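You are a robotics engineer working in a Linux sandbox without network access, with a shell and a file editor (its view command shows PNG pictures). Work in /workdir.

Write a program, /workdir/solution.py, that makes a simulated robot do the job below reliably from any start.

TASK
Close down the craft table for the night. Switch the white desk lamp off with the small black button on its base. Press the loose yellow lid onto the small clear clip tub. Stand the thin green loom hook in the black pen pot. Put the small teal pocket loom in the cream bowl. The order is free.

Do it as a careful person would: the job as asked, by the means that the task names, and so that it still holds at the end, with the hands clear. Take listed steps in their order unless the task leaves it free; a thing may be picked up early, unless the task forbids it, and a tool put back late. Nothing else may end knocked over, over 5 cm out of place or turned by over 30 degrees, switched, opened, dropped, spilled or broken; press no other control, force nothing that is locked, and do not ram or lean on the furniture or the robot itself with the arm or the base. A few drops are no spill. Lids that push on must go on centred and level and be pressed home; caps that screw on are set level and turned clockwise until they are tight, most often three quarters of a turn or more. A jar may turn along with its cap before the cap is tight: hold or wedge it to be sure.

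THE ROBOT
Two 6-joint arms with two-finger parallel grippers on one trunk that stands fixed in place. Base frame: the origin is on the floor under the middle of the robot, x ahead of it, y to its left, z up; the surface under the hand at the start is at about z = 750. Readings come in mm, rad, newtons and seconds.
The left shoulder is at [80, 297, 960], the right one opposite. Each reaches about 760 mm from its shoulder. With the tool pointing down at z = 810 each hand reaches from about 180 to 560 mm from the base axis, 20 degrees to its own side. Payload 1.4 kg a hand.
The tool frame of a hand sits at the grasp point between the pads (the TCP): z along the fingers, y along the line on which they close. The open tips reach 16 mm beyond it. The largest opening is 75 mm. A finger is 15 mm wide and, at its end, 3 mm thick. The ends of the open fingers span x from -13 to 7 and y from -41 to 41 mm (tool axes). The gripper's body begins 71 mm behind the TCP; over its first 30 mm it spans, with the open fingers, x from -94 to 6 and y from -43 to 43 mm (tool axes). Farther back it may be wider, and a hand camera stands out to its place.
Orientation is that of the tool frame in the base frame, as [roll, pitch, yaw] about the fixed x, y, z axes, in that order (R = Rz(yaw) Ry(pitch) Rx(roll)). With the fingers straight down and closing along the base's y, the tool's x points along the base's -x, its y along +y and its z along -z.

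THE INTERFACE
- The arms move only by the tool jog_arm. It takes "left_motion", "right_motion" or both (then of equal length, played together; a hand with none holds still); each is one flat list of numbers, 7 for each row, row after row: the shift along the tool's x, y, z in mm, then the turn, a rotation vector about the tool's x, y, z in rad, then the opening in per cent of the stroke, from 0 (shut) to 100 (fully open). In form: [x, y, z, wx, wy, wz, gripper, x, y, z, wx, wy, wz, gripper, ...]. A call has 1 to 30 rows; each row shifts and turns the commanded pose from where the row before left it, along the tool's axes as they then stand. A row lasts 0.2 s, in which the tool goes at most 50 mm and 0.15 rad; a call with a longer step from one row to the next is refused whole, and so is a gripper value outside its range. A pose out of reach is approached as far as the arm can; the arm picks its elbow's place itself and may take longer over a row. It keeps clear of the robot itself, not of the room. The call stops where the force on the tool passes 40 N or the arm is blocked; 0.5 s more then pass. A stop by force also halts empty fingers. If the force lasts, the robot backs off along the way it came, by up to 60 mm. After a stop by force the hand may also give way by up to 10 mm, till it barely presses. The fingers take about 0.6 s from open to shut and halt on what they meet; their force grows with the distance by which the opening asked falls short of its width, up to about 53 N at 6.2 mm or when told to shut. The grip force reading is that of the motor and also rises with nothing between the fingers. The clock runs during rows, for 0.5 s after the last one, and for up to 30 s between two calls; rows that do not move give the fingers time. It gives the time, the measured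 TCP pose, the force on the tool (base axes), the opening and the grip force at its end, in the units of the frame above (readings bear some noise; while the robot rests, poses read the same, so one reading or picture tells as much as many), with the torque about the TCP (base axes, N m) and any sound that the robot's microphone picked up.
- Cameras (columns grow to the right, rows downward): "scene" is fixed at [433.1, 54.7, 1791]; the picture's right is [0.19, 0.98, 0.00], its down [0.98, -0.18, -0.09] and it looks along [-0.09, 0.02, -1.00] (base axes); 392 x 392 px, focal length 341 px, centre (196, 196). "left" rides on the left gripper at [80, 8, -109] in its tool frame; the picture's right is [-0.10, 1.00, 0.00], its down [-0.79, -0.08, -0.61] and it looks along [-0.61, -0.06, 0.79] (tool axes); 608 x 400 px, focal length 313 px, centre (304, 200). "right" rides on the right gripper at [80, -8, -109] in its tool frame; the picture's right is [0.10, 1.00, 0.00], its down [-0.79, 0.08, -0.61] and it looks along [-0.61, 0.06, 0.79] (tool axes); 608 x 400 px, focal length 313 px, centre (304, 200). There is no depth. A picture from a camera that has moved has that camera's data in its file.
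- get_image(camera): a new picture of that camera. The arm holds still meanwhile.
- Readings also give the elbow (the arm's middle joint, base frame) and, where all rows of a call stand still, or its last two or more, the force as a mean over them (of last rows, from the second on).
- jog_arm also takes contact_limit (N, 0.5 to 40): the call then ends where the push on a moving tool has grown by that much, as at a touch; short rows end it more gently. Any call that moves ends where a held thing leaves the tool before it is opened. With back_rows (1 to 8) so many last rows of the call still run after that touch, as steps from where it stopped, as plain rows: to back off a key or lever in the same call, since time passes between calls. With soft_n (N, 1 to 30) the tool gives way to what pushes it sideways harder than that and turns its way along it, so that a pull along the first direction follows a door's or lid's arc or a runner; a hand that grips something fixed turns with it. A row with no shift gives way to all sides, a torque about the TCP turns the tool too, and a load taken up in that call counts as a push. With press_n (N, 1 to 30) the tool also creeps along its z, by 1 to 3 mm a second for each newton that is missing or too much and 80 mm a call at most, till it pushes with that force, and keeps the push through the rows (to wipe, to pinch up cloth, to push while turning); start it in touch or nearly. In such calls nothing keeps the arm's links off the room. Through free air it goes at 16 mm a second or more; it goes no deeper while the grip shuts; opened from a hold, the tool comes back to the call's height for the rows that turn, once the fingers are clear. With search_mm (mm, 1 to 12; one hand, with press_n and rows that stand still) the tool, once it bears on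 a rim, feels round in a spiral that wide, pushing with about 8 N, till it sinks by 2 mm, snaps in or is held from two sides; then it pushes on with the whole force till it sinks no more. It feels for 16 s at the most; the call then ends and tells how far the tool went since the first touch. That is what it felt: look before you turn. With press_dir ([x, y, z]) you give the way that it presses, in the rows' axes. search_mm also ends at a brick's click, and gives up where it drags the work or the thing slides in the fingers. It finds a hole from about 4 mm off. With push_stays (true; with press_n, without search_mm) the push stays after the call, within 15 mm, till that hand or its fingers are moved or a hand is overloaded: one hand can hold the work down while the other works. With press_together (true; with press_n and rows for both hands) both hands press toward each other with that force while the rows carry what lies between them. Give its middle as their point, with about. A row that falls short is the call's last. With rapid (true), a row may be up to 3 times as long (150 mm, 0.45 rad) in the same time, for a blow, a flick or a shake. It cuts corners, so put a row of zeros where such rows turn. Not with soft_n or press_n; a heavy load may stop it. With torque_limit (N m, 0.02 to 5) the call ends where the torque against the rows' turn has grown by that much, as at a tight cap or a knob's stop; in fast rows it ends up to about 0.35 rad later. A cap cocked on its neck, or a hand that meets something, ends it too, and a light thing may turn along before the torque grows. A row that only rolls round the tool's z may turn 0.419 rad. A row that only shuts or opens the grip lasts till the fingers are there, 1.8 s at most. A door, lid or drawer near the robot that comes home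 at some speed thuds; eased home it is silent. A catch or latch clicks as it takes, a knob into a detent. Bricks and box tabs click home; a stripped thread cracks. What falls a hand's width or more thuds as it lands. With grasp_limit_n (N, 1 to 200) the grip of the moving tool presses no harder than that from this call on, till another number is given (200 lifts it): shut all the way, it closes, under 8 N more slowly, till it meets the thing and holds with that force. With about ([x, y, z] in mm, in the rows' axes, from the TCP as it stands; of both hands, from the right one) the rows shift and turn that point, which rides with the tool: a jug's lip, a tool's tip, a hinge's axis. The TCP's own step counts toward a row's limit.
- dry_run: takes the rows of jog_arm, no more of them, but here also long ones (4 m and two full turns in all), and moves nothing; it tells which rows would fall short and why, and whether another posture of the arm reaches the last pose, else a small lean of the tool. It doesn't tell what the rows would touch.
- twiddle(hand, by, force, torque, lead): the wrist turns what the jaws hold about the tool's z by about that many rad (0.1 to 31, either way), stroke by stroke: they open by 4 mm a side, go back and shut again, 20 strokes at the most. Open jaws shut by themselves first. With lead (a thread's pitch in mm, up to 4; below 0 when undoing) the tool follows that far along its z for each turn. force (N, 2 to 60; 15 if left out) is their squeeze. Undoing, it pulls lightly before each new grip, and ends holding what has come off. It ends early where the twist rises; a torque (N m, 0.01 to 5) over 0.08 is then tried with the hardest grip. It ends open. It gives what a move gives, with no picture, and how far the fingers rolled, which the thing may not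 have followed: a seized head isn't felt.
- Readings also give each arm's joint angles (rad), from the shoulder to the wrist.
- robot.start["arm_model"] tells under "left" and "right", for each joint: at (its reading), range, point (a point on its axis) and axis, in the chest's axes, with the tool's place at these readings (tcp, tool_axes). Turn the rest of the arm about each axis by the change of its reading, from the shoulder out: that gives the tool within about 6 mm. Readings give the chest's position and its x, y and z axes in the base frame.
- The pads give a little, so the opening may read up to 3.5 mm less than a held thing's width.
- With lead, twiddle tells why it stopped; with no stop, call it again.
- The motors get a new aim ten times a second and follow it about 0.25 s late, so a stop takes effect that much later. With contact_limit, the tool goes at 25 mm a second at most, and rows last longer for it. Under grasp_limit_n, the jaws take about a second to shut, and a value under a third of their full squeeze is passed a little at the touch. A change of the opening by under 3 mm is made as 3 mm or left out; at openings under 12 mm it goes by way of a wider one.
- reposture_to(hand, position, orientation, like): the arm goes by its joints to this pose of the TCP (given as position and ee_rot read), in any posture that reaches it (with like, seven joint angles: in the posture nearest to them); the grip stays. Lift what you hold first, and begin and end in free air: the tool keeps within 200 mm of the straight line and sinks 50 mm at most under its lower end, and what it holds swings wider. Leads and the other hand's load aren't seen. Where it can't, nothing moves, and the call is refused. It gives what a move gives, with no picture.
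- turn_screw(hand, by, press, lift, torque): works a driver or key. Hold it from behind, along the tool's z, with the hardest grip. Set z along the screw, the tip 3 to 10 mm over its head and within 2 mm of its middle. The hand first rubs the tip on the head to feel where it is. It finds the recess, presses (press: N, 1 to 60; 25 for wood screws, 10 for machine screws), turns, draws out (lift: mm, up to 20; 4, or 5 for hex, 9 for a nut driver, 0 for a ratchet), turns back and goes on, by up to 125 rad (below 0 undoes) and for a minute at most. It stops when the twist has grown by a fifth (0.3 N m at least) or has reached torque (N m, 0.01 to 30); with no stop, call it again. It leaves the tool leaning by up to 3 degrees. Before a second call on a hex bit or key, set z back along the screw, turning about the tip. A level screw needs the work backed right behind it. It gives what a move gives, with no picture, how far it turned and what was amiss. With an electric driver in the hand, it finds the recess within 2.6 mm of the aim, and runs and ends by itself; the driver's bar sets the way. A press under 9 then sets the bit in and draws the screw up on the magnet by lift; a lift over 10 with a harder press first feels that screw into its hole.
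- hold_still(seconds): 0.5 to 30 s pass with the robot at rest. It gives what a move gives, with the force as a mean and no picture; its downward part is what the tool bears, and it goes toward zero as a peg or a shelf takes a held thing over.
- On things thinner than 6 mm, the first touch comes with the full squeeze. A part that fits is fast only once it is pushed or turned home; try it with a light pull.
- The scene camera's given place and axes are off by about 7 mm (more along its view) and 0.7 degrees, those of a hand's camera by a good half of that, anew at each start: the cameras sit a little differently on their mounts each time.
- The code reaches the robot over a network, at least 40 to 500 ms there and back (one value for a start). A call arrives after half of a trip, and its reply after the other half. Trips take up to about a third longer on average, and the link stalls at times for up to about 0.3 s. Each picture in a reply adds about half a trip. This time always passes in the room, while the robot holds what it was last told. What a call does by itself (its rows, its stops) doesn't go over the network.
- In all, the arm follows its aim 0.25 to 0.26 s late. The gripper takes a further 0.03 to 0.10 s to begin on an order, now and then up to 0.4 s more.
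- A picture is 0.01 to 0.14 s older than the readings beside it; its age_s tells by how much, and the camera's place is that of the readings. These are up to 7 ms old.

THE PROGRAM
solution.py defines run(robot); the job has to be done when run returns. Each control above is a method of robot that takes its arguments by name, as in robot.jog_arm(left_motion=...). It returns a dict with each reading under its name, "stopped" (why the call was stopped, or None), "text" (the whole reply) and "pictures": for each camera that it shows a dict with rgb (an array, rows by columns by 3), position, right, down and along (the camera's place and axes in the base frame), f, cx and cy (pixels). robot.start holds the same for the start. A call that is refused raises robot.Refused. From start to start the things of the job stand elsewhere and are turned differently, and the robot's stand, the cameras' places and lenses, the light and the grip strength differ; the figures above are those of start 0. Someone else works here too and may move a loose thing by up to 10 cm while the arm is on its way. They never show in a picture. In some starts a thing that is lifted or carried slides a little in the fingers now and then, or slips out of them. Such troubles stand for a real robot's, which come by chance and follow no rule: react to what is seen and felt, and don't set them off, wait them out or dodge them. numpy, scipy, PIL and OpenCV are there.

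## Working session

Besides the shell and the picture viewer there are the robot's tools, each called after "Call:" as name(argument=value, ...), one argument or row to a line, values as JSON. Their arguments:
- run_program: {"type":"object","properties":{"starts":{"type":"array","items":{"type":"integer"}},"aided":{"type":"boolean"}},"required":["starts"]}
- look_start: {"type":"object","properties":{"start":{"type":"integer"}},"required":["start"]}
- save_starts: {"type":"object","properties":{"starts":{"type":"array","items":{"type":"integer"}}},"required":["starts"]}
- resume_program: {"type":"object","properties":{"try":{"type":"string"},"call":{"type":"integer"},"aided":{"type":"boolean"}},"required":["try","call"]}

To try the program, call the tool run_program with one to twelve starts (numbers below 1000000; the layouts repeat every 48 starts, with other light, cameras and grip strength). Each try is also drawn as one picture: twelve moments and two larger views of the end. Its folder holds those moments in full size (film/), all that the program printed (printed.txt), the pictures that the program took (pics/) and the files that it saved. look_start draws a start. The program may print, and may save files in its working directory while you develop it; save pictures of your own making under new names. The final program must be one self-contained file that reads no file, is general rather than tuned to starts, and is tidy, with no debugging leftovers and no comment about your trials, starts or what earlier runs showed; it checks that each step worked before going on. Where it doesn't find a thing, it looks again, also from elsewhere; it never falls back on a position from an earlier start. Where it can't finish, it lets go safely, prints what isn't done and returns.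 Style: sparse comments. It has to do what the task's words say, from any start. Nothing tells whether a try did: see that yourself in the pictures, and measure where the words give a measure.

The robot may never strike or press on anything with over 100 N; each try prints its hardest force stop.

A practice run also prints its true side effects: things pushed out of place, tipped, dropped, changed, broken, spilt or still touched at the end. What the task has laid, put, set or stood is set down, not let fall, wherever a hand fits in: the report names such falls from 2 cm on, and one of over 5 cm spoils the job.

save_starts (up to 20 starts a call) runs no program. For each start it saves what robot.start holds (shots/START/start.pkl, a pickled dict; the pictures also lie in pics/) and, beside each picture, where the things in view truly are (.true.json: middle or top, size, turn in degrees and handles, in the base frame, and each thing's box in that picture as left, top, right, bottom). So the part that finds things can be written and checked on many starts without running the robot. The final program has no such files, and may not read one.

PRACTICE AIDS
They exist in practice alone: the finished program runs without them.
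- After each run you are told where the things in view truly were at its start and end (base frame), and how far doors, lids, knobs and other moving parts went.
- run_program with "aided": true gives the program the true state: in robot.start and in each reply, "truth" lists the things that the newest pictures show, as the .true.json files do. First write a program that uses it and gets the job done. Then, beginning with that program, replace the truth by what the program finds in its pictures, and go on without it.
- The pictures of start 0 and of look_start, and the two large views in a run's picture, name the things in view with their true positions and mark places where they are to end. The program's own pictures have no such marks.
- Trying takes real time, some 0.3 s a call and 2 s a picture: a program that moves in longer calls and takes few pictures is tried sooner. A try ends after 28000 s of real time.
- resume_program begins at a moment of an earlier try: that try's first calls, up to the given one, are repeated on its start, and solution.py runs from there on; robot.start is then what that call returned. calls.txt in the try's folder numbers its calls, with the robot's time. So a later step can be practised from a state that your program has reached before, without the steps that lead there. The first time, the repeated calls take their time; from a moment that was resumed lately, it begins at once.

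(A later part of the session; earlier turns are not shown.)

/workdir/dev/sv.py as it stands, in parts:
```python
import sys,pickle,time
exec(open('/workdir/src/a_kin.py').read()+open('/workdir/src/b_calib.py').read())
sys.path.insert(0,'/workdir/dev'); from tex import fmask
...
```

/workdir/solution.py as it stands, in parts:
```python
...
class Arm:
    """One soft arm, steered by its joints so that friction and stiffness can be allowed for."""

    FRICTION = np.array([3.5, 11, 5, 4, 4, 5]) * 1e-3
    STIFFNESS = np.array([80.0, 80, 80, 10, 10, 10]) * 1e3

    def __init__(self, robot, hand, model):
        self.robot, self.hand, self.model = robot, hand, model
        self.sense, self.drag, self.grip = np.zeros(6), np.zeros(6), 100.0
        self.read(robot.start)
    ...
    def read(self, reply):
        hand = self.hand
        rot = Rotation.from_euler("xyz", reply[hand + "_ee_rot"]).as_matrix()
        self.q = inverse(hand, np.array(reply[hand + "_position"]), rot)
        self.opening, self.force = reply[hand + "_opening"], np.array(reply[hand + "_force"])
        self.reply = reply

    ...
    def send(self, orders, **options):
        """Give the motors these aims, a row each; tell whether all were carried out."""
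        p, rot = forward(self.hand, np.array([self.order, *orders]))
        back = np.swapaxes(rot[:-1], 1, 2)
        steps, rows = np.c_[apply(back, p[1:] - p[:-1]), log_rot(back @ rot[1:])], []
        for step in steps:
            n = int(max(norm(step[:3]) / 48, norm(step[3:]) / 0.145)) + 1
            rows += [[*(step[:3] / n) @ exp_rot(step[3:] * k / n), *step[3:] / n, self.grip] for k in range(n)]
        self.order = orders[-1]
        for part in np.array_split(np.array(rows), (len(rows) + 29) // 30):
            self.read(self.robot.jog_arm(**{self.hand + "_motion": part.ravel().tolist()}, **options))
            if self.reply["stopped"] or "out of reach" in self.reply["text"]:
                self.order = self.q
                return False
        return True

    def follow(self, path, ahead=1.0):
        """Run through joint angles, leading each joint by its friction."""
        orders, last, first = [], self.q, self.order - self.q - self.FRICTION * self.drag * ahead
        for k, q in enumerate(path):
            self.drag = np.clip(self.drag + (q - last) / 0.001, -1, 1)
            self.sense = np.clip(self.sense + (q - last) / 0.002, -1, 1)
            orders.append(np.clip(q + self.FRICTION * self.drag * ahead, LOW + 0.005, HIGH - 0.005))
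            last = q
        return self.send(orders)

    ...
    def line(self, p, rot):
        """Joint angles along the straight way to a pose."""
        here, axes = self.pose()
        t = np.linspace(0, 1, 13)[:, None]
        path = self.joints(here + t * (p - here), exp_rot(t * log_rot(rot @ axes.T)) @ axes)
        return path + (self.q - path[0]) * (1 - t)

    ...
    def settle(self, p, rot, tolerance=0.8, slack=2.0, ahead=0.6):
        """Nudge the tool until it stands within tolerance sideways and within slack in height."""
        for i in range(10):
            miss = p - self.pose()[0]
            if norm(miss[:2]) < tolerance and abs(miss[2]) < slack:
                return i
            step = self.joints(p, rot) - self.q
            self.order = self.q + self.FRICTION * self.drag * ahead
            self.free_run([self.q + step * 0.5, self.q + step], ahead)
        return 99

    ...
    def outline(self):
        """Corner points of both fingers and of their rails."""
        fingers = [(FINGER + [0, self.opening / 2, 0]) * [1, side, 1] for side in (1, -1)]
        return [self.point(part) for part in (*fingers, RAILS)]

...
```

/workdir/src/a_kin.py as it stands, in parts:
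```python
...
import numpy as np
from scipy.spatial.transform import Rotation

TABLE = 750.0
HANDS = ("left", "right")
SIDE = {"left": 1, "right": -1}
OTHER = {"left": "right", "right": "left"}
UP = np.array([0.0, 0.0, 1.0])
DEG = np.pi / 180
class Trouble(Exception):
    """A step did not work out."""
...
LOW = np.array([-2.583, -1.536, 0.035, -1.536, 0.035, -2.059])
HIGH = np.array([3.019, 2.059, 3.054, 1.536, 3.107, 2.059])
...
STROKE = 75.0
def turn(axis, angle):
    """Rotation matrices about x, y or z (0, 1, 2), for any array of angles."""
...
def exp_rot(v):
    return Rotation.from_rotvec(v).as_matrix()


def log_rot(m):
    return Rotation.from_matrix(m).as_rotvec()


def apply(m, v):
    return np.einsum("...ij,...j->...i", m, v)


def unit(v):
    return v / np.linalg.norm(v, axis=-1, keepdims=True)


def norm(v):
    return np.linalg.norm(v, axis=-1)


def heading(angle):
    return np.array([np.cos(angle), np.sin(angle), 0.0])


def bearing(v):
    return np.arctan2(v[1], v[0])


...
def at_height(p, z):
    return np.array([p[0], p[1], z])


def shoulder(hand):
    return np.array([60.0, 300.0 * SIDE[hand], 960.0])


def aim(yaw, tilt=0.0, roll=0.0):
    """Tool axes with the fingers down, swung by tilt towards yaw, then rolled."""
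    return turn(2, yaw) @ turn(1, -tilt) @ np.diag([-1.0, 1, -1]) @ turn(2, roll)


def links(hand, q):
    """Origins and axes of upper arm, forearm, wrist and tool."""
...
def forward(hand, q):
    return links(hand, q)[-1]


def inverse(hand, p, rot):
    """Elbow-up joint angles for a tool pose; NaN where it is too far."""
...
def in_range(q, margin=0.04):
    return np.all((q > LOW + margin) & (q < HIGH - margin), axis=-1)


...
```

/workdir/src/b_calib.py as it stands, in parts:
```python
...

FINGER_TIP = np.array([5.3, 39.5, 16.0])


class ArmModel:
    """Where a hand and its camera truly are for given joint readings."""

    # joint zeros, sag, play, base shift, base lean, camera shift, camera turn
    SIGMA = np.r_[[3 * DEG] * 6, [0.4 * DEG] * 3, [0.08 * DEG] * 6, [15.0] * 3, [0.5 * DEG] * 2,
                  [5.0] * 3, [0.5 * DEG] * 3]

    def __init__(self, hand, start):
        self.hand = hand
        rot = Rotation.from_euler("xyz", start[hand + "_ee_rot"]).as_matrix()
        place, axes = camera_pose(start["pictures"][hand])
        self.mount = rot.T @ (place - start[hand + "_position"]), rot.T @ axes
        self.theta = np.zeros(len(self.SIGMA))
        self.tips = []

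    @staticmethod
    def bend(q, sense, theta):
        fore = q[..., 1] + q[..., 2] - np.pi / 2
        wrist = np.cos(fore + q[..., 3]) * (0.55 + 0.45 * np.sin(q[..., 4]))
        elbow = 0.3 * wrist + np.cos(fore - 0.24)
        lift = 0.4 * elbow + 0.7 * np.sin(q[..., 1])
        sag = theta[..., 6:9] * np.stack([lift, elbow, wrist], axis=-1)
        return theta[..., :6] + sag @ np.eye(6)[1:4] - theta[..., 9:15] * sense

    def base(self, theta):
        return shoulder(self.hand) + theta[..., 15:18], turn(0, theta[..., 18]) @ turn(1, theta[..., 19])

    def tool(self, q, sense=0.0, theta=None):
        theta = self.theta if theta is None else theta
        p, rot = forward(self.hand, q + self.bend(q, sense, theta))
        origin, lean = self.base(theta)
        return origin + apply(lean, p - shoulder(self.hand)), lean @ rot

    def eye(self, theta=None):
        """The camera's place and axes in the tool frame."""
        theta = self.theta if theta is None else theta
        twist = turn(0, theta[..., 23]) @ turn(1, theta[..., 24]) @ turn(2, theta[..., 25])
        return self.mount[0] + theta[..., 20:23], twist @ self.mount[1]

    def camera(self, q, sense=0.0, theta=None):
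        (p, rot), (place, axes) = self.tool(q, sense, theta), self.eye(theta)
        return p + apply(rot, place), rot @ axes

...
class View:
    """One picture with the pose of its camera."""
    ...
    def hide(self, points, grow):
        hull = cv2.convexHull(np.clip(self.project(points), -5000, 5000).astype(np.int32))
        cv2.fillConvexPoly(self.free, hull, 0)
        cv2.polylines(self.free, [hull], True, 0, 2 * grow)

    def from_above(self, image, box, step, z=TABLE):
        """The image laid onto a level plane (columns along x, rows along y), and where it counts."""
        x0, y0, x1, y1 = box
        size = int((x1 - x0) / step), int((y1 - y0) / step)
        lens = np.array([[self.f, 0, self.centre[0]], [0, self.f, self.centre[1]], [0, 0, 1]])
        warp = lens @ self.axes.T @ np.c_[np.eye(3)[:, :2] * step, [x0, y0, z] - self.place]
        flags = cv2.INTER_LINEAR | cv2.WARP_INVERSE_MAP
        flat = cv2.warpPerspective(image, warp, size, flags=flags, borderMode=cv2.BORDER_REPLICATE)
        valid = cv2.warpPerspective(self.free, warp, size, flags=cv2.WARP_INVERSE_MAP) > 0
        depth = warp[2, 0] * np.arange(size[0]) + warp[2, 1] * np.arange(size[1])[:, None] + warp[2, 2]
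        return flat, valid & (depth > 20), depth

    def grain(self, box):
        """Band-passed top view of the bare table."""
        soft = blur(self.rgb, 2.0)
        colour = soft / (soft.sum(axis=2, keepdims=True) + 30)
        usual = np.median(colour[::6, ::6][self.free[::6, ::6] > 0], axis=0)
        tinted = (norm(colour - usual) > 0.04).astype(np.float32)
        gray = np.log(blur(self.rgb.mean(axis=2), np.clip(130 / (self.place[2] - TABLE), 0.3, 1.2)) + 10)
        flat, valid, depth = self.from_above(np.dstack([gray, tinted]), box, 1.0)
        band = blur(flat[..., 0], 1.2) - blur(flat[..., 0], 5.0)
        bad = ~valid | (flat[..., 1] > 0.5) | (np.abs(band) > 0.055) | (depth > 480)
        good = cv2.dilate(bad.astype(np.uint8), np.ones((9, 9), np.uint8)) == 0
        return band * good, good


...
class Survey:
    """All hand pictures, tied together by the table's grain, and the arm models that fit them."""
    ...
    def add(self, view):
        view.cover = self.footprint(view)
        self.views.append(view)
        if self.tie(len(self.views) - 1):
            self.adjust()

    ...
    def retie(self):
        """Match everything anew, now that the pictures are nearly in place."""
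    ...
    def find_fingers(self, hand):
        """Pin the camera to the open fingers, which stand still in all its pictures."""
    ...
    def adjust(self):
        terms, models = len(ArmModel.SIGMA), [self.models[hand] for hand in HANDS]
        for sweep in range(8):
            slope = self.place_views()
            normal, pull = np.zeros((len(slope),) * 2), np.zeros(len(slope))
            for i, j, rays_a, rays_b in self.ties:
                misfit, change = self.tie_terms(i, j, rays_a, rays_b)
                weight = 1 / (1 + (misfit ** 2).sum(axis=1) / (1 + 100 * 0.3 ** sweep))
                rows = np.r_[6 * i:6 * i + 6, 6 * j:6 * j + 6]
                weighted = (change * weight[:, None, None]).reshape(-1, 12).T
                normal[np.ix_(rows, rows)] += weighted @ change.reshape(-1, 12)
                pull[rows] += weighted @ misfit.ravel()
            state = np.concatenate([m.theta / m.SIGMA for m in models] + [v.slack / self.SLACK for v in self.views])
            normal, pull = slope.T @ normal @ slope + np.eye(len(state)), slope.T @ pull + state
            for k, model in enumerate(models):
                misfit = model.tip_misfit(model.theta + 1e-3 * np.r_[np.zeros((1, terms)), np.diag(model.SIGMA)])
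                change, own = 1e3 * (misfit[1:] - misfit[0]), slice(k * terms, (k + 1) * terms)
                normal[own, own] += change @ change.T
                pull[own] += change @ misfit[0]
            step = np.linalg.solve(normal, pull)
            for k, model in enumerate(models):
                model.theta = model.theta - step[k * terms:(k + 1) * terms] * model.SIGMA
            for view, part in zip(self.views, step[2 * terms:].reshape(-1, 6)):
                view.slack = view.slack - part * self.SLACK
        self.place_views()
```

View /workdir/dev/m.png

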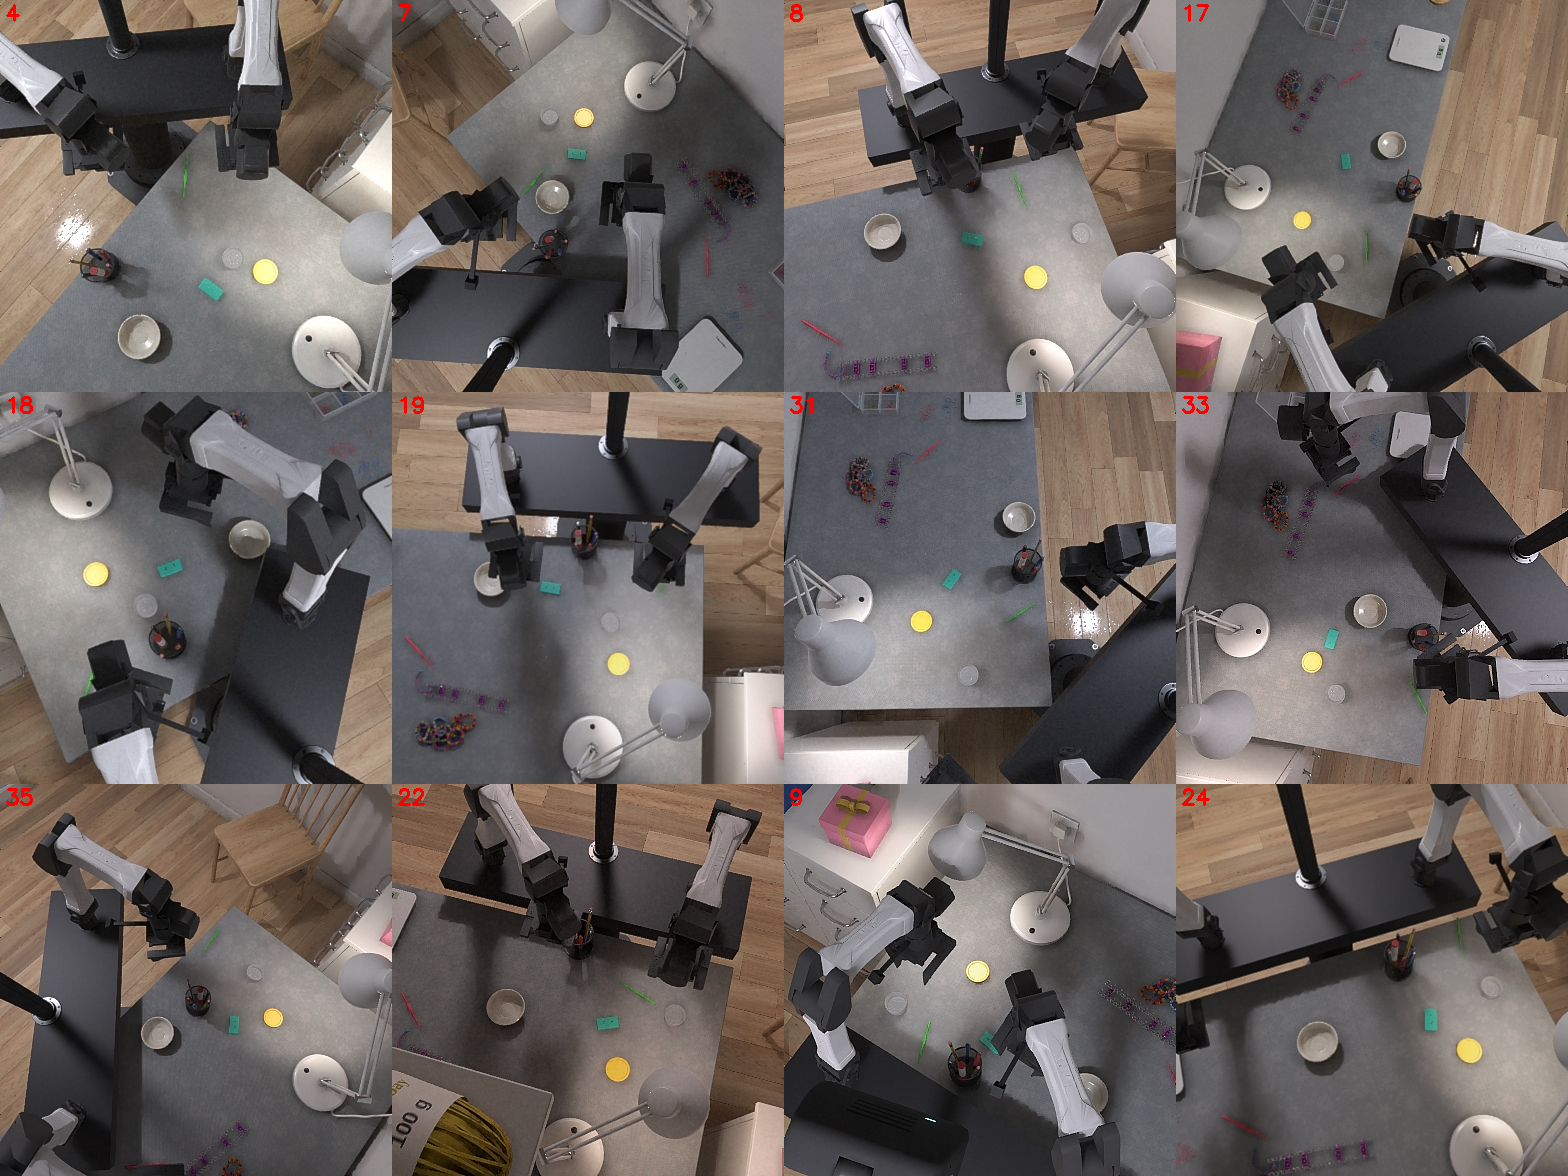

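```bash
cd /workdir && export OPENBLAS_NUM_THREADS=1
python3 - <<'EOF'
import re
s=open('src/b_calib.py').read()
s=s.replace('''    def tool(self, q, sense=0.0, theta=None):
        theta = self.theta if theta is None else theta
        p, rot = forward(self.hand, q + self.bend(q, sense, theta))
        origin, lean = self.base(theta)
        return origin + apply(lean, p - shoulder(self.hand)), lean @ rot
''','''    def frames(self, q, sense=0.0, theta=None):
        theta = self.theta if theta is None else theta
        origin, lean = self.base(theta)
        return [(origin + apply(lean, p - shoulder(self.hand)), lean @ rot)
                for p, rot in links(self.hand, q + self.bend(q, sense, theta))]

    def tool(self, q, sense=0.0, theta=None):
        return self.frames(q, sense, theta)[-1]
''')
s=s.replace('''        self.theta = np.zeros(len(self.SIGMA))
''','''        self.theta = self.USUAL.copy()
''')
s=s.replace('''                  [5.0] * 3, [0.5 * DEG] * 3]
''','''                  [5.0] * 3, [0.5 * DEG] * 3]
    USUAL = np.r_[[0.0] * 6, 0.25, 0.15, 0.5, 0.1, [0.02] * 5, [0.0] * 11] * DEG
''')
s=s.replace("np.concatenate([m.theta / m.SIGMA for m in models] + [v.slack / self.SLACK for v in self.views])","np.concatenate([(m.theta - m.USUAL) / m.SIGMA for m in models]\n                                   + [v.slack / self.SLACK for v in self.views])")
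s=s.replace('''    def from_above(self''','''    def hide_balls(self, balls):
        for ball in balls:
            depth = (ball[:3] - self.place) @ self.axes[:, 2]
            if depth > 1.5 * ball[3]:
                self.hide(ball[:3] + ball[3] * CORNERS, 3)

    def from_above(self''')
s=s.replace('''FINGER_TIP = np.array([5.3, 39.5, 16.0])
''','''FINGER_TIP = np.array([5.3, 39.5, 16.0])
CORNERS = np.array([c for c in itertools.product((-1.0, 0, 1), repeat=3) if any(c)])
CORNERS = 1.1 * unit(CORNERS)
''')
s=s.replace('''        tinted = (norm(colour - usual) > 0.04).astype(np.float32)
''','''        dark = soft.sum(axis=2) < 0.3 * np.median(soft.sum(axis=2)[self.free > 0])
        tinted = ((norm(colour - usual) > 0.04) | dark).astype(np.float32)
''')
open('src/b_calib.py','w').write(s)
EOF
cat > src/c_arm.py <<'EOF'

# ---------------------------------------------------------------- motion

FINGER = np.array([[7, 0, 16], [-3, 0, 16], [7, 3, 16], [-3, 3, 16], [-50, 0, -38], [-70, 0, -56],
                   [7, 24, -55], [7, 24, -70], [-94, 24, -70]], float)
RAILS = np.array(list(itertools.product((-94.0, 7), (-45, 45), (-64, -92))))
PAD_END = np.array([[-7.5, 0, 15.7], [7.5, 0, 15.7]])

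# Balls (x, y, z, radius) that fill the links, each in its own frame.
FINGER_BALLS = np.array([[-3, 1, 11, 4.5], [3, 1, 11, 4.5], [-7, 1, 3, 5.5], [2, 1, 3, 5.5], [-15, 2, -6, 6],
                         [1.5, 2, -6, 6], [-22, 3, -17, 8], [0, 3, -16, 7.5], [-33, 5, -31, 10], [-17, 5, -31, 10],
                         [-2, 5, -28, 9.5], [-48, 9, -50, 14], [-27, 9, -50, 15], [-6, 9, -46, 14],
                         [-82, 10, -64, 12], [-8, 10, -64, 16]])
HAND_BALLS = np.array([[x, y, -82, 21] for x in (-76, -44, -12) for y in (-27, 0, 27)]
                      + [[-44, 0, z, 35] for z in (-115, -150, -185)]
                      + [[87, 0, -123, 22], [55, 0, -123, 10], [20, 0, -123, 10]], float)
UPPER_BALLS = np.array([[0, 0, z, 48] for z in (0, 66, 132, 198, 264)], float)
FORE_BALLS = np.array([[x, 0, 55, 42] for x in (40, 95, 150, 200)], float)
WRIST_BALLS = np.array([[0, 0, 0, 46], [64, 0, 68, 48]], float)


def placed(balls, p, rot):
    centres = p[..., None, :] + balls[:, :3] @ np.swapaxes(rot, -1, -2)
    return np.concatenate([centres, np.broadcast_to(balls[:, 3:], centres.shape[:-1] + (1,))], axis=-1)


class Arm:
    """One soft arm, steered by its joints so that friction and stiffness can be allowed for."""

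    FRICTION = np.array([3.5, 11, 5, 4, 4, 5]) * 1e-3
    STIFFNESS = np.array([80.0, 80, 80, 10, 10, 10]) * 1e3

    def __init__(self, robot, hand, model):
        self.robot, self.hand, self.model = robot, hand, model
        self.sense, self.drag, self.grip = np.zeros(6), np.zeros(6), 100.0
        self.load = np.zeros((0, 4))
        self.read(robot.start)
        self.order = self.q

    def read(self, reply):
        hand = self.hand
        rot = Rotation.from_euler("xyz", reply[hand + "_ee_rot"]).as_matrix()
        self.q = inverse(hand, np.array(reply[hand + "_position"]), rot)
        self.opening, self.force = reply[hand + "_opening"], np.array(reply[hand + "_force"])
        self.reply = reply

    def pose(self):
        return self.model.tool(self.q, self.sense)

    def point(self, local):
        p, rot = self.pose()
        return p + local @ rot.T

    def joints(self, p, rot):
        return self.model.joints(p, rot, self.sense)

    def outline(self):
        """Corner points of both fingers and of their rails."""
        fingers = [(FINGER + [0, self.opening / 2, 0]) * [1, side, 1] for side in (1, -1)]
        return [self.point(part) for part in (*fingers, RAILS)]

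    def balls(self, q, opening=None, load=None):
        finger = FINGER_BALLS + [0, (self.opening if opening is None else opening) / 2, 0, 0]
        hand = np.r_[HAND_BALLS, finger, finger * [1, -1, 1, 1], self.load if load is None else load]
        parts = zip((UPPER_BALLS, FORE_BALLS, WRIST_BALLS, hand), self.model.frames(q))
        return np.concatenate([placed(balls, *frame) for balls, frame in parts], axis=-2)

    def send(self, orders, **options):
        """Give the motors these aims in turn; tell whether all were carried out."""
        p, rot = forward(self.hand, np.array([self.order, *orders]))
        back = np.swapaxes(rot[:-1], 1, 2)
        rows = []
        for shift, twist in zip(apply(back, p[1:] - p[:-1]), log_rot(back @ rot[1:])):
            n = int(max(norm(shift) / 48, norm(twist) / 0.145)) + 1
            rows += [[*shift / n @ exp_rot(twist * k / n), *twist / n, self.grip] for k in range(n)]
        self.order = orders[-1]
        for part in np.array_split(np.array(rows), (len(rows) + 29) // 30):
            self.read(self.robot.jog_arm(**{self.hand + "_motion": part.ravel().tolist()}, **options))
            if self.reply["stopped"] or "out of reach" in self.reply["text"]:
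                self.order, self.drag = self.q, np.zeros(6)
                return False
        return True

    def follow(self, path, last):
        """Run through joint angles, leading each joint by its friction."""
        orders = []
        for q in path:
            self.drag = np.clip(self.drag + (q - last) / 0.001, -1, 1)
            self.sense = np.clip(self.sense + (q - last) / 0.002, -1, 1)
            orders.append(np.clip(q + self.FRICTION * self.drag, LOW + 0.005, HIGH - 0.005))
            last = q
        return self.send(orders)

    def glide(self, path, speed):
        """Go along a path through free air, with a soft start and stop; speed in mm a row."""
        p, rot = forward(self.hand, path)
        twist = norm(log_rot(rot[1:] @ np.swapaxes(rot[:-1], 1, 2)))
        way = np.r_[0, np.cumsum(np.maximum(norm(np.diff(p, axis=0)), 330 * twist) + 1e-6)]
        rows = np.arange(int(way[-1] / speed) + 2)
        pace = np.cumsum(np.minimum(np.minimum(rows, rows[::-1]) * 0.4 + 0.3, 1))
        marks = pace / pace[-1] * way[-1]
        done = self.follow(np.stack([np.interp(marks, way, joint) for joint in path.T], axis=1), self.q)
        self.order = self.q + self.FRICTION * self.drag
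        return done

    def line(self, p, rot):
        """Joint angles along the straight way to a pose."""
        here, axes = self.pose()
        t = np.linspace(0, 1, 13)[:, None]
        path = self.joints(here + t * (p - here), exp_rot(t * log_rot(rot @ axes.T)) @ axes)
        return path + (self.q - path[0]) * (1 - t)

    def shift(self, p, rot, speed=18):
        path = self.line(p, rot)
        if not in_range(path[-1], 0.005) or np.isnan(path).any():
            raise Trouble("a pose is out of reach")
        if not self.glide(path, speed):
            raise Trouble("a move was cut short")

    def settle(self, p, rot, tolerance=0.8, slack=2.5):
        """Nudge the tool until it stands within tolerance sideways and within slack in height."""
        for _ in range(6):
            miss = p - self.pose()[0]
            if norm(miss[:2]) < tolerance and abs(miss[2]) < slack:
                return
            self.shift(p, rot, 4)

    def set_grip(self, opening, **options):
        self.grip = float(np.clip(100 * opening / STROKE, 0, 100))
        self.send([self.order], **options)


class Room:
    """What the arms have to keep clear of."""

    MARGIN = 18.0
    FIXED = np.array([[-90, -440, 790, 152, 440, 858], [-80, -35, 790, -12, 35, 1700]], float)

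    def __init__(self, arms):
        self.arms = arms
        self.posts, self.balls = {}, {}
        # Until they are found, the pot may stand anywhere and the lamp's shade hang anywhere far out.
        self.boxes = {"pot": np.array([[0, -900, 0, 1000, 900, 932.0]]),
                      "lamp": np.array([[485, -900, 1040, 1000, 900, 1300.0]])}
        self.dice = np.random.default_rng(0)

    def gaps(self, balls, arm, without=()):
        """Distance of each ball from everything but its own arm."""
        def chosen(table, *more):
            return np.concatenate([*more, *(part for name, part in table.items() if name not in without)])

        other = self.arms[OTHER[arm.hand]]
        at = balls[..., None, :3]
        posts, boxes = chosen(self.posts, np.zeros((0, 4))), chosen(self.boxes, self.FIXED)
        spheres = chosen(self.balls, other.balls(other.q)[:0 if "arm" in without else None])
        beside = np.stack([norm(at[..., :2] - posts[:, :2]) - posts[:, 2], at[..., 2] - posts[:, 3]], axis=-1)
        outside = np.maximum(boxes[:, :3] - at, at - boxes[:, 3:])
        gaps = [norm(np.maximum(part, 0)) + np.minimum(part.max(axis=-1), 0) for part in (beside, outside)]
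        gaps.append(cdist(at.reshape(-1, 3), spheres[:, :3]).reshape(at.shape[:-2] + (-1,)) - spheres[:, 3])
        if "table" not in without:
            gaps.append(at[..., 2] - TABLE)
        return np.concatenate(gaps, axis=-1).min(axis=-1) - balls[..., 3]

    def clearance(self, arm, q, without=(), opening=None, load=None):
        """Least distance for each set of joint angles; far below zero where they are out of range."""
        result, valid = np.full(q.shape[:-1], -999.0), in_range(q)
        if valid.any():
            balls = arm.balls(q[valid], opening, load)
            own = norm(balls[:, 11:, None, :3] - balls[:, None, :3, :3]) - balls[:, 11:, None, 3] - 48
            result[valid] = np.minimum(self.gaps(balls, arm, without).min(axis=1), own.min(axis=(1, 2)))
        return result

    def route(self, arm, goal):
        """Corners of a clear way in joint space."""
        ends = np.array([arm.q, goal])
        at_ends = self.gaps(arm.balls(ends), arm).min(axis=1) - 2

        def clear(a, b):
            path = np.linspace(a, b, int(np.abs(b - a).max() / 0.035) + 3)[1:-1]
            need = np.minimum(self.MARGIN, (at_ends + 70 * norm(path[:, None] - ends)).min(axis=1))
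            return (self.clearance(arm, np.clip(path, LOW + 0.041, HIGH - 0.041)) > need).all()

        if clear(*ends):
            return ends
        for spread in 0.15, 0.3, 0.6:
            vias = ends[0] + self.dice.random((150, 1)) * (goal - ends[0]) + spread * self.dice.normal(size=(150, 6))
            vias = vias[self.clearance(arm, vias) > self.MARGIN + 10]
            vias = vias[np.argsort(norm(vias[:, None] - ends).sum(axis=1))][:40]
            leaving, arriving = [], []
            for via in vias:
                left, arrived = clear(ends[0], via), clear(via, goal)
                if left and arrived:
                    return np.array([ends[0], via, goal])
                leaving += [via] * int(left)
                arriving += [via] * int(arrived)
            for first, second in itertools.product(leaving[:7], arriving[:7]):
                if clear(first, second):
                    return np.array([ends[0], first, second, goal])
        raise Trouble("no clear way")

    def travel(self, arm, goal):
        for corner in self.route(arm, goal)[1:]:
            if not arm.glide(np.linspace(arm.q, corner, 25), 26 if len(arm.load) else 36):
                raise Trouble("a move was cut short")

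    def vantage(self, arm, target, distance, without=(), apart=(), slope=0.0):
        """Cost and joint angles of the best pose for a picture of target, from another side than apart."""
        radial = bearing(target - shoulder(arm.hand))
        options = np.array(list(itertools.product((1, 1.25, 1.6, 2.0), range(-60, 61, 30), range(-30, 71, 10),
                                                  (-80, -40, 0, 40, 80))))
        far = options[:, 0] * distance
        rot = aim(radial + options[:, 1] * DEG, options[:, 2] * DEG, options[:, 3] * DEG)
        place, axes = arm.model.eye()
        ray = rot @ axes @ unit(np.array([0, -0.33, 1]))
        q = arm.joints(target - far[:, None] * ray - rot @ place, rot)
        cost = (2 * np.log(options[:, 0]) + np.abs(np.arccos(-ray[:, 2]) - slope) ** 2
                + 0.1 * norm(q - arm.q) + 0.002 * np.abs(options[:, [1, 3]]).sum(axis=1))
        for seen in apart:
            cost += 2 * np.maximum(0, 0.6 - norm(ray - seen))
        for group in np.array_split(np.argsort(np.where(in_range(q, 0.1), cost, 99)), 20):
            sight = target - np.linspace(0.15, 0.9, 12)[:, None] * (far[:, None] * ray)[group, None]
            sight = np.concatenate([sight, np.full(sight.shape[:2] + (1,), 12.0)], axis=2)
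            good = (self.clearance(arm, q[group]) > self.MARGIN + 6) & in_range(q[group], 0.1)
            good &= self.gaps(sight, arm, (*without, "table", *self.boxes)).min(axis=1) > 0
            if good.any():
                return cost[group[good][0]], q[group[good][0]]
        return np.inf, None
EOF
sed -i 's/^from scipy.spatial.transform import Rotation/from scipy.spatial.distance import cdist\nfrom scipy.spatial.transform import Rotation/' src/a_kin.py
cat > dev/x4.py <<'EOF'

import pickle
np.set_printoptions(precision=1, suppress=True, linewidth=200)
SURVEY = [(230, 0, -12, 0, 0), (250, -8, 8, 12, 35), (330, -5, 32, 0, -20), (370, -35, 35, -12, 0),
          (330, -38, 12, 12, -35), (280, -42, -8, 0, 35), (290, -62, 3, -10, 0)]
def stance(arm,radius,az,tilt,lean,roll,z=985):
    s=SIDE[arm.hand]
    return arm.joints(at_height(shoulder(arm.hand)+radius*heading(s*az*DEG),z),aim(s*az*DEG,tilt*DEG)@turn(0,s*lean*DEG)@turn(2,s*roll*DEG))
def run(robot):
    S=Survey(robot.start);arms={h:Arm(robot,h,S.models[h]) for h in HANDS};room=Room(arms);T={};pens={}
    def note(r):
        t=r.get('truth') or {}
        for c in (t.values() if isinstance(t,dict) else [t]):
            for x in (c if isinstance(c,list) else [c]):
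                if isinstance(x,dict) and 'centre' in x:
                    if x['name'] in('pen','pencil','marker pen'): pens[tuple(x['centre'])]=x
                    else: T.setdefault(x['name'],x)
    def shot(a,tag='',r=None):
        r=r or robot.get_image(camera=a.hand);note(r)
        v=View(r['pictures'][a.hand],a.hand,a.q,a.sense);v.place,v.axes=a.model.camera(a.q,a.sense)
        for part in a.outline(): v.hide(part,4)
        o=arms[OTHER[a.hand]];v.hide_balls(o.balls(o.q))
        S.add(v);v.tag=tag;return v
    def park(a): room.travel(a,stance(a,200,12,0,0,0))
    scene=None
    try:
        for a in arms.values(): shot(a,'start',robot.start)
        for a in arms.values(): park(a)
        scene=robot.get_image(camera='scene');note(scene)
        for a in arms.values():
            for s in SURVEY:
                q=stance(a,*s);c=room.clearance(a,q[None])[0]
                if c<10: print('skip',a.hand,s,c);continue
                room.travel(a,q);shot(a,'survey')
            park(a);S.find_fingers(a.hand)
        S.retie();print('ties',[v.ties for v in S.views],[len(m.tips) for m in S.models.values()])
        P={k:np.array(v['centre'],float) for k,v in T.items()}
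        b=P['desk lamp switch'];yaw=np.arctan2(*(b-P['lid'])[1::-1])+np.radians(20.4+16)
        c=b+53.5*heading(yaw);Rz=turn(2,yaw)
        room.boxes={};room.posts={'pot':np.array([[*P['pen pot'][:2],55,930]]),'bowl':np.array([[*P['sorting bowl'][:2],52,790]]),'lamp':np.array([[*c[:2],85,775]])}
        room.balls={'lamp':np.array([[*(at_height(c,0)+Rz@p),r] for p,r in (([-120,188,1085],100),([-99,156,1190],70),([27,-36,1020],60),([10,-15,900],50))])}
        for name,key,d in (('lid','lid',210),('clip tub','tub',190),('pocket loom','loom',210),('spare loom hook','hook',220),('sorting bowl','bowl',260),('pen pot','pot',230),('desk lamp switch','lamp',240)):
            t=P[name]+(50*UP if key=='pot' else 0);a=min(arms.values(),key=lambda a:norm(t-shoulder(a.hand)));seen=[]
            o=arms[OTHER[a.hand]]
            if norm(o.q-stance(o,200,12,0,0,0))>0.1: park(o)
            for k in range(3 if key=='pot' else 2):
                cost,q=room.vantage(a,t,d,(key,),seen,0.6*(k>0))
                if q is None: print('no vantage',key);break
                room.travel(a,q);v=shot(a,key);seen.append(unit(t-v.place))
        print('ties',[v.ties for v in S.views[16:]])
    finally:
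        pickle.dump(dict(start=robot.start,scene=scene,T=T,pens=list(pens.values()),ties=S.ties,views=[v.__dict__ for v in S.views],models={h:m.__dict__ for h,m in S.models.items()}),open('log.pkl','wb'))
EOF
cat src/a_kin.py src/b_calib.py src/c_arm.py dev/x4.py > solution.py
python3 - <<'EOF'
import pickle,time
exec(open('/workdir/solution.py').read())
L=pickle.load(open('/workdir/runs/003_start0/log.pkl','rb'))
t=L[0]['truth'];print(type(t),str(t)[:600])
class R: start=L[0]
S=Survey(R.start);arms={h:Arm(R,h,S.models[h]) for h in HANDS};room=Room(arms)
for a in arms.values(): a.q=stance(a,200,12,0,0,0);print(a.q)
for s in SURVEY+[(200,12,0,0,0)]:
    q=stance(arms['left'],*s);print(s,np.round(q,2),room.clearance(arms['left'],q[None]))
t=time.time();room.boxes={};print(room.vantage(arms['left'],np.array([400,200,760.]),200),time.time()-t)
EOF
```

```text
<class 'list'> [{'name': 'desk lamp switch', 'centre': [720.0, 183.0, 772.0], 'handles': [[720.0, 183.0, 775.0]], 'moves': 'slides', 'axis': [0.0, 0.0, -1.0], 'now': -0.0, 'shut_open': [0.0, 2.0]}, {'name': 'clip tub', 'centre': [405.0, 211.0, 765.0], 'size': [58.0, 58.0, 29.0], 'yaw': 87.0, 'tilt': 0, 'foot_top_z': [750.0, 779.0]}, {'name': 'spare loom hook', 'centre': [296.0, 222.0, 753.0], 'size': [128.0, 8.0, 7.0], 'yaw': 163.0, 'tilt': 0, 'foot_top_z': [750.0, 757.0]}, {'name': 'pen pot', 'top': [231.0, 38.0, 754.0], 'size': [55.0, 55.0], 'yaw': -31.0}, {'name': 'pocket loom', 'centre': [393.0, 111.0, 7
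[-0.2 -0.1  1.9  1.3  1.6  0. ]
[-0.2 -0.1  1.9  1.3  1.6  0. ]
(230, 0, -12, 0, 0) [-0.   0.2  1.6  1.5  1.6  0. ] [-999.]
(250, -8, 8, 12, 35) [ 0.1 -0.1  1.9  1.2  1.4 -0.7] [-20.]
(330, -5, 32, 0, -20) [ 0.  -0.1  2.   0.7  1.5  0.3] [-20.]
(370, -35, 35, -12, 0) [0.7 0.  1.9 0.7 1.8 0.1] [-20.]
(330, -38, 12, 12, -35) [0.5 0.2 1.6 1.2 1.3 0.4] [-20.]
(280, -42, -8, 0, 35) [ 0.8  0.3  1.5  1.5  1.6 -0.5] [-20.]
(290, -62, 3, -10, 0) [1.2 0.2 1.6 1.3 1.8 0.1] [-20.]
(200, 12, 0, 0, 0) [-0.2 -0.1  1.9  1.3  1.6  0. ] [-20.]
(np.float64(0.159337384403769), array([0.3, 0.9, 1.2, 1.2, 1.6, 0. ])) 0.022516250610351562
```

```bash
cd /workdir && export OPENBLAS_NUM_THREADS=1 && sed -i 's/np.array(\[\[0, -900, 0, 1000, 900, 932.0\]\])/np.array([[165, -900, 0, 1000, 900, 932.0]])/' src/c_arm.py && sed -i 's/(230, 0, -12, 0, 0)/(200, -5, -6, 0, 0)/; s/(280, -42, -8, 0, 35)/(270, -42, -3, 0, 35)/' dev/x4.py && cat src/a_kin.py src/b_calib.py src/c_arm.py dev/x4.py > solution.py
python3 - <<'EOF'
import pickle,time
exec(open('/workdir/solution.py').read())
np.set_printoptions(precision=2)
L=pickle.load(open('/workdir/runs/003_start0/log.pkl','rb'))
class R: start=L[0]
S=Survey(R.start);arms={h:Arm(R,h,S.models[h]) for h in HANDS};room=Room(arms)
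for a in arms.values(): a.q=stance(a,200,12,0,0,0);print(a.q)
for s in SURVEY+[(200,12,0,0,0)]:
    q=stance(arms['left'],*s);print(s,np.round(q,2),room.clearance(arms['left'],q[None]))
for s in range(36):
    R.start=pickle.load(open(f'/workdir/shots/{s}/start.pkl','rb'));S=Survey(R.start);arms={h:Arm(R,h,S.models[h]) for h in HANDS};room=Room(arms);o=[]
    for a in arms.values():
        c=room.clearance(a,a.q[None])[0];g=stance(a,200,12,0,0,0)
        try:n=len(room.route(a,g))
        except Trouble:n=-1
        o+=[R.start[a.hand+'_position'],round(c),n];a.q=g
    print(s,*o)
EOF
```

```text
[-0.21 -0.11  1.9   1.34  1.57  0.  ]
[-0.21 -0.11  1.9   1.34  1.57  0.  ]
(200, -5, -6, 0, 0) [ 0.09 -0.01  1.84  1.42  1.57  0.  ] [37.25]
(250, -8, 8, 12, 35) [ 0.1  -0.08  1.86  1.22  1.36 -0.65] [33.73]
(330, -5, 32, 0, -20) [ 0.03 -0.13  1.98  0.72  1.54  0.3 ] [30.69]
(370, -35, 35, -12, 0) [0.72 0.01 1.88 0.66 1.84 0.09] [31.4]
(330, -38, 12, 12, -35) [0.49 0.2  1.6  1.16 1.33 0.43] [20.74]
(270, -42, -3, 0, 35) [ 0.81  0.18  1.61  1.4   1.57 -0.53] [36.23]
(290, -62, 3, -10, 0) [1.17 0.2  1.59 1.32 1.75 0.09] [30.89]
(200, 12, 0, 0, 0) [-0.21 -0.11  1.9   1.34  1.57  0.  ] [37.5]
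0 [302.7, 253.5, 978.7] 24 2 [270.7, -36.6, 978.1] 29 2
1 [294.6, 258.9, 977.9] 28 2 [268.3, -47.7, 978.9] 30 2
2 [290.8, 268.2, 978.6] 30 2 [271.0, -19.7, 979.0] 30 3
3 [293.6, 154.9, 978.2] 29 2 [262.8, -73.9, 978.5] 30 2
4 [296.8, 262.3, 978.9] 30 2 [269.1, -50.9, 978.8] 30 2
5 [288.6, 164.1, 1021.0] -999 2 [264.6, -67.8, 978.7] 30 2
6 [294.8, 157.8, 978.8] 30 2 [310.0, -122.8, 979.2] 25 3
7 [273.0, 22.2, 1005.7] -999 3 [319.1, -290.6, 978.6] 6 2
8 [272.5, 26.5, 979.7] 31 3 [318.5, -232.3, 1030.5] -999 3
9 [327.6, 274.5, 978.6] -2 2 [270.2, -40.3, 1001.0] 47 2
10 [355.7, 242.0, 978.4] -30 2 [269.8, -46.8, 1004.9] 47 2
11 [344.8, 308.8, 977.9] -23 2 [266.7, -57.4, 979.6] 30 2
12 [283.9, 174.8, 1021.2] 43 2 [269.5, -49.0, 978.7] 29 2
13 [292.1, 158.5, 1031.0] -999 2 [262.6, -76.9, 978.7] 30 2
14 [307.5, 126.7, 979.7] 27 3 [316.2, -108.1, 979.2] 20 3
15 [329.0, 218.1, 978.6] -2 2 [261.3, -81.0, 1003.3] 46 2
16 [265.1, 292.8, 977.8] 29 2 [304.1, -381.5, 976.7] 21 2
17 [348.6, 319.0, 979.1] -23 2 [270.5, -28.4, 979.0] 30 3
18 [273.0, -23.5, 981.1] 32 3 [298.5, -440.4, 978.6] 30 2
19 [312.1, 123.8, 978.9] 23 3 [321.6, -226.9, 978.7] 5 2
20 [333.2, 280.6, 978.5] -8 2 [266.3, -60.3, 978.9] 30 2
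21 [329.0, 220.5, 978.6] -1 2 [271.0, -23.3, 979.4] 30 3
22 [285.0, 275.1, 978.5] 30 2 [269.5, -36.5, 979.5] 30 2
23 [293.4, 265.2, 979.5] 31 2 [269.3, -39.5, 979.2] 30 2
24 [315.5, 360.0, 978.6] 10 2 [311.8, -361.2, 975.4] 12 2
25 [291.3, 161.4, 978.6] 30 2 [265.6, -65.7, 978.8] 30 2
26 [294.2, 261.4, 1034.3] -999 2 [269.5, -49.7, 979.0] 30 2
27 [314.5, 305.0, 977.8] 8 2 [264.6, -63.6, 978.3] 29 2
28 [317.5, 236.0, 978.8] 9 2 [269.5, -41.5, 979.5] 30 2
29 [286.2, 170.5, 1022.5] 43 2 [267.9, -63.8, 982.6] 33 2
30 [321.3, 223.9, 979.0] 3 2 [292.9, -408.0, 996.1] 34 2
31 [210.4, 514.3, 976.8] 28 2 [271.3, -22.0, 979.6] 30 3
32 [295.5, 296.9, 978.3] 30 2 [298.7, -398.3, 977.4] 29 2
33 [317.9, 107.4, 979.1] 19 3 [246.7, -482.0, 976.4] 28 2
34 [298.8, 259.7, 978.4] 28 2 [270.5, -26.0, 979.1] 30 3
35 [295.4, 152.4, 977.7] 29 2 [267.0, -459.5, 977.0] 28 2
```

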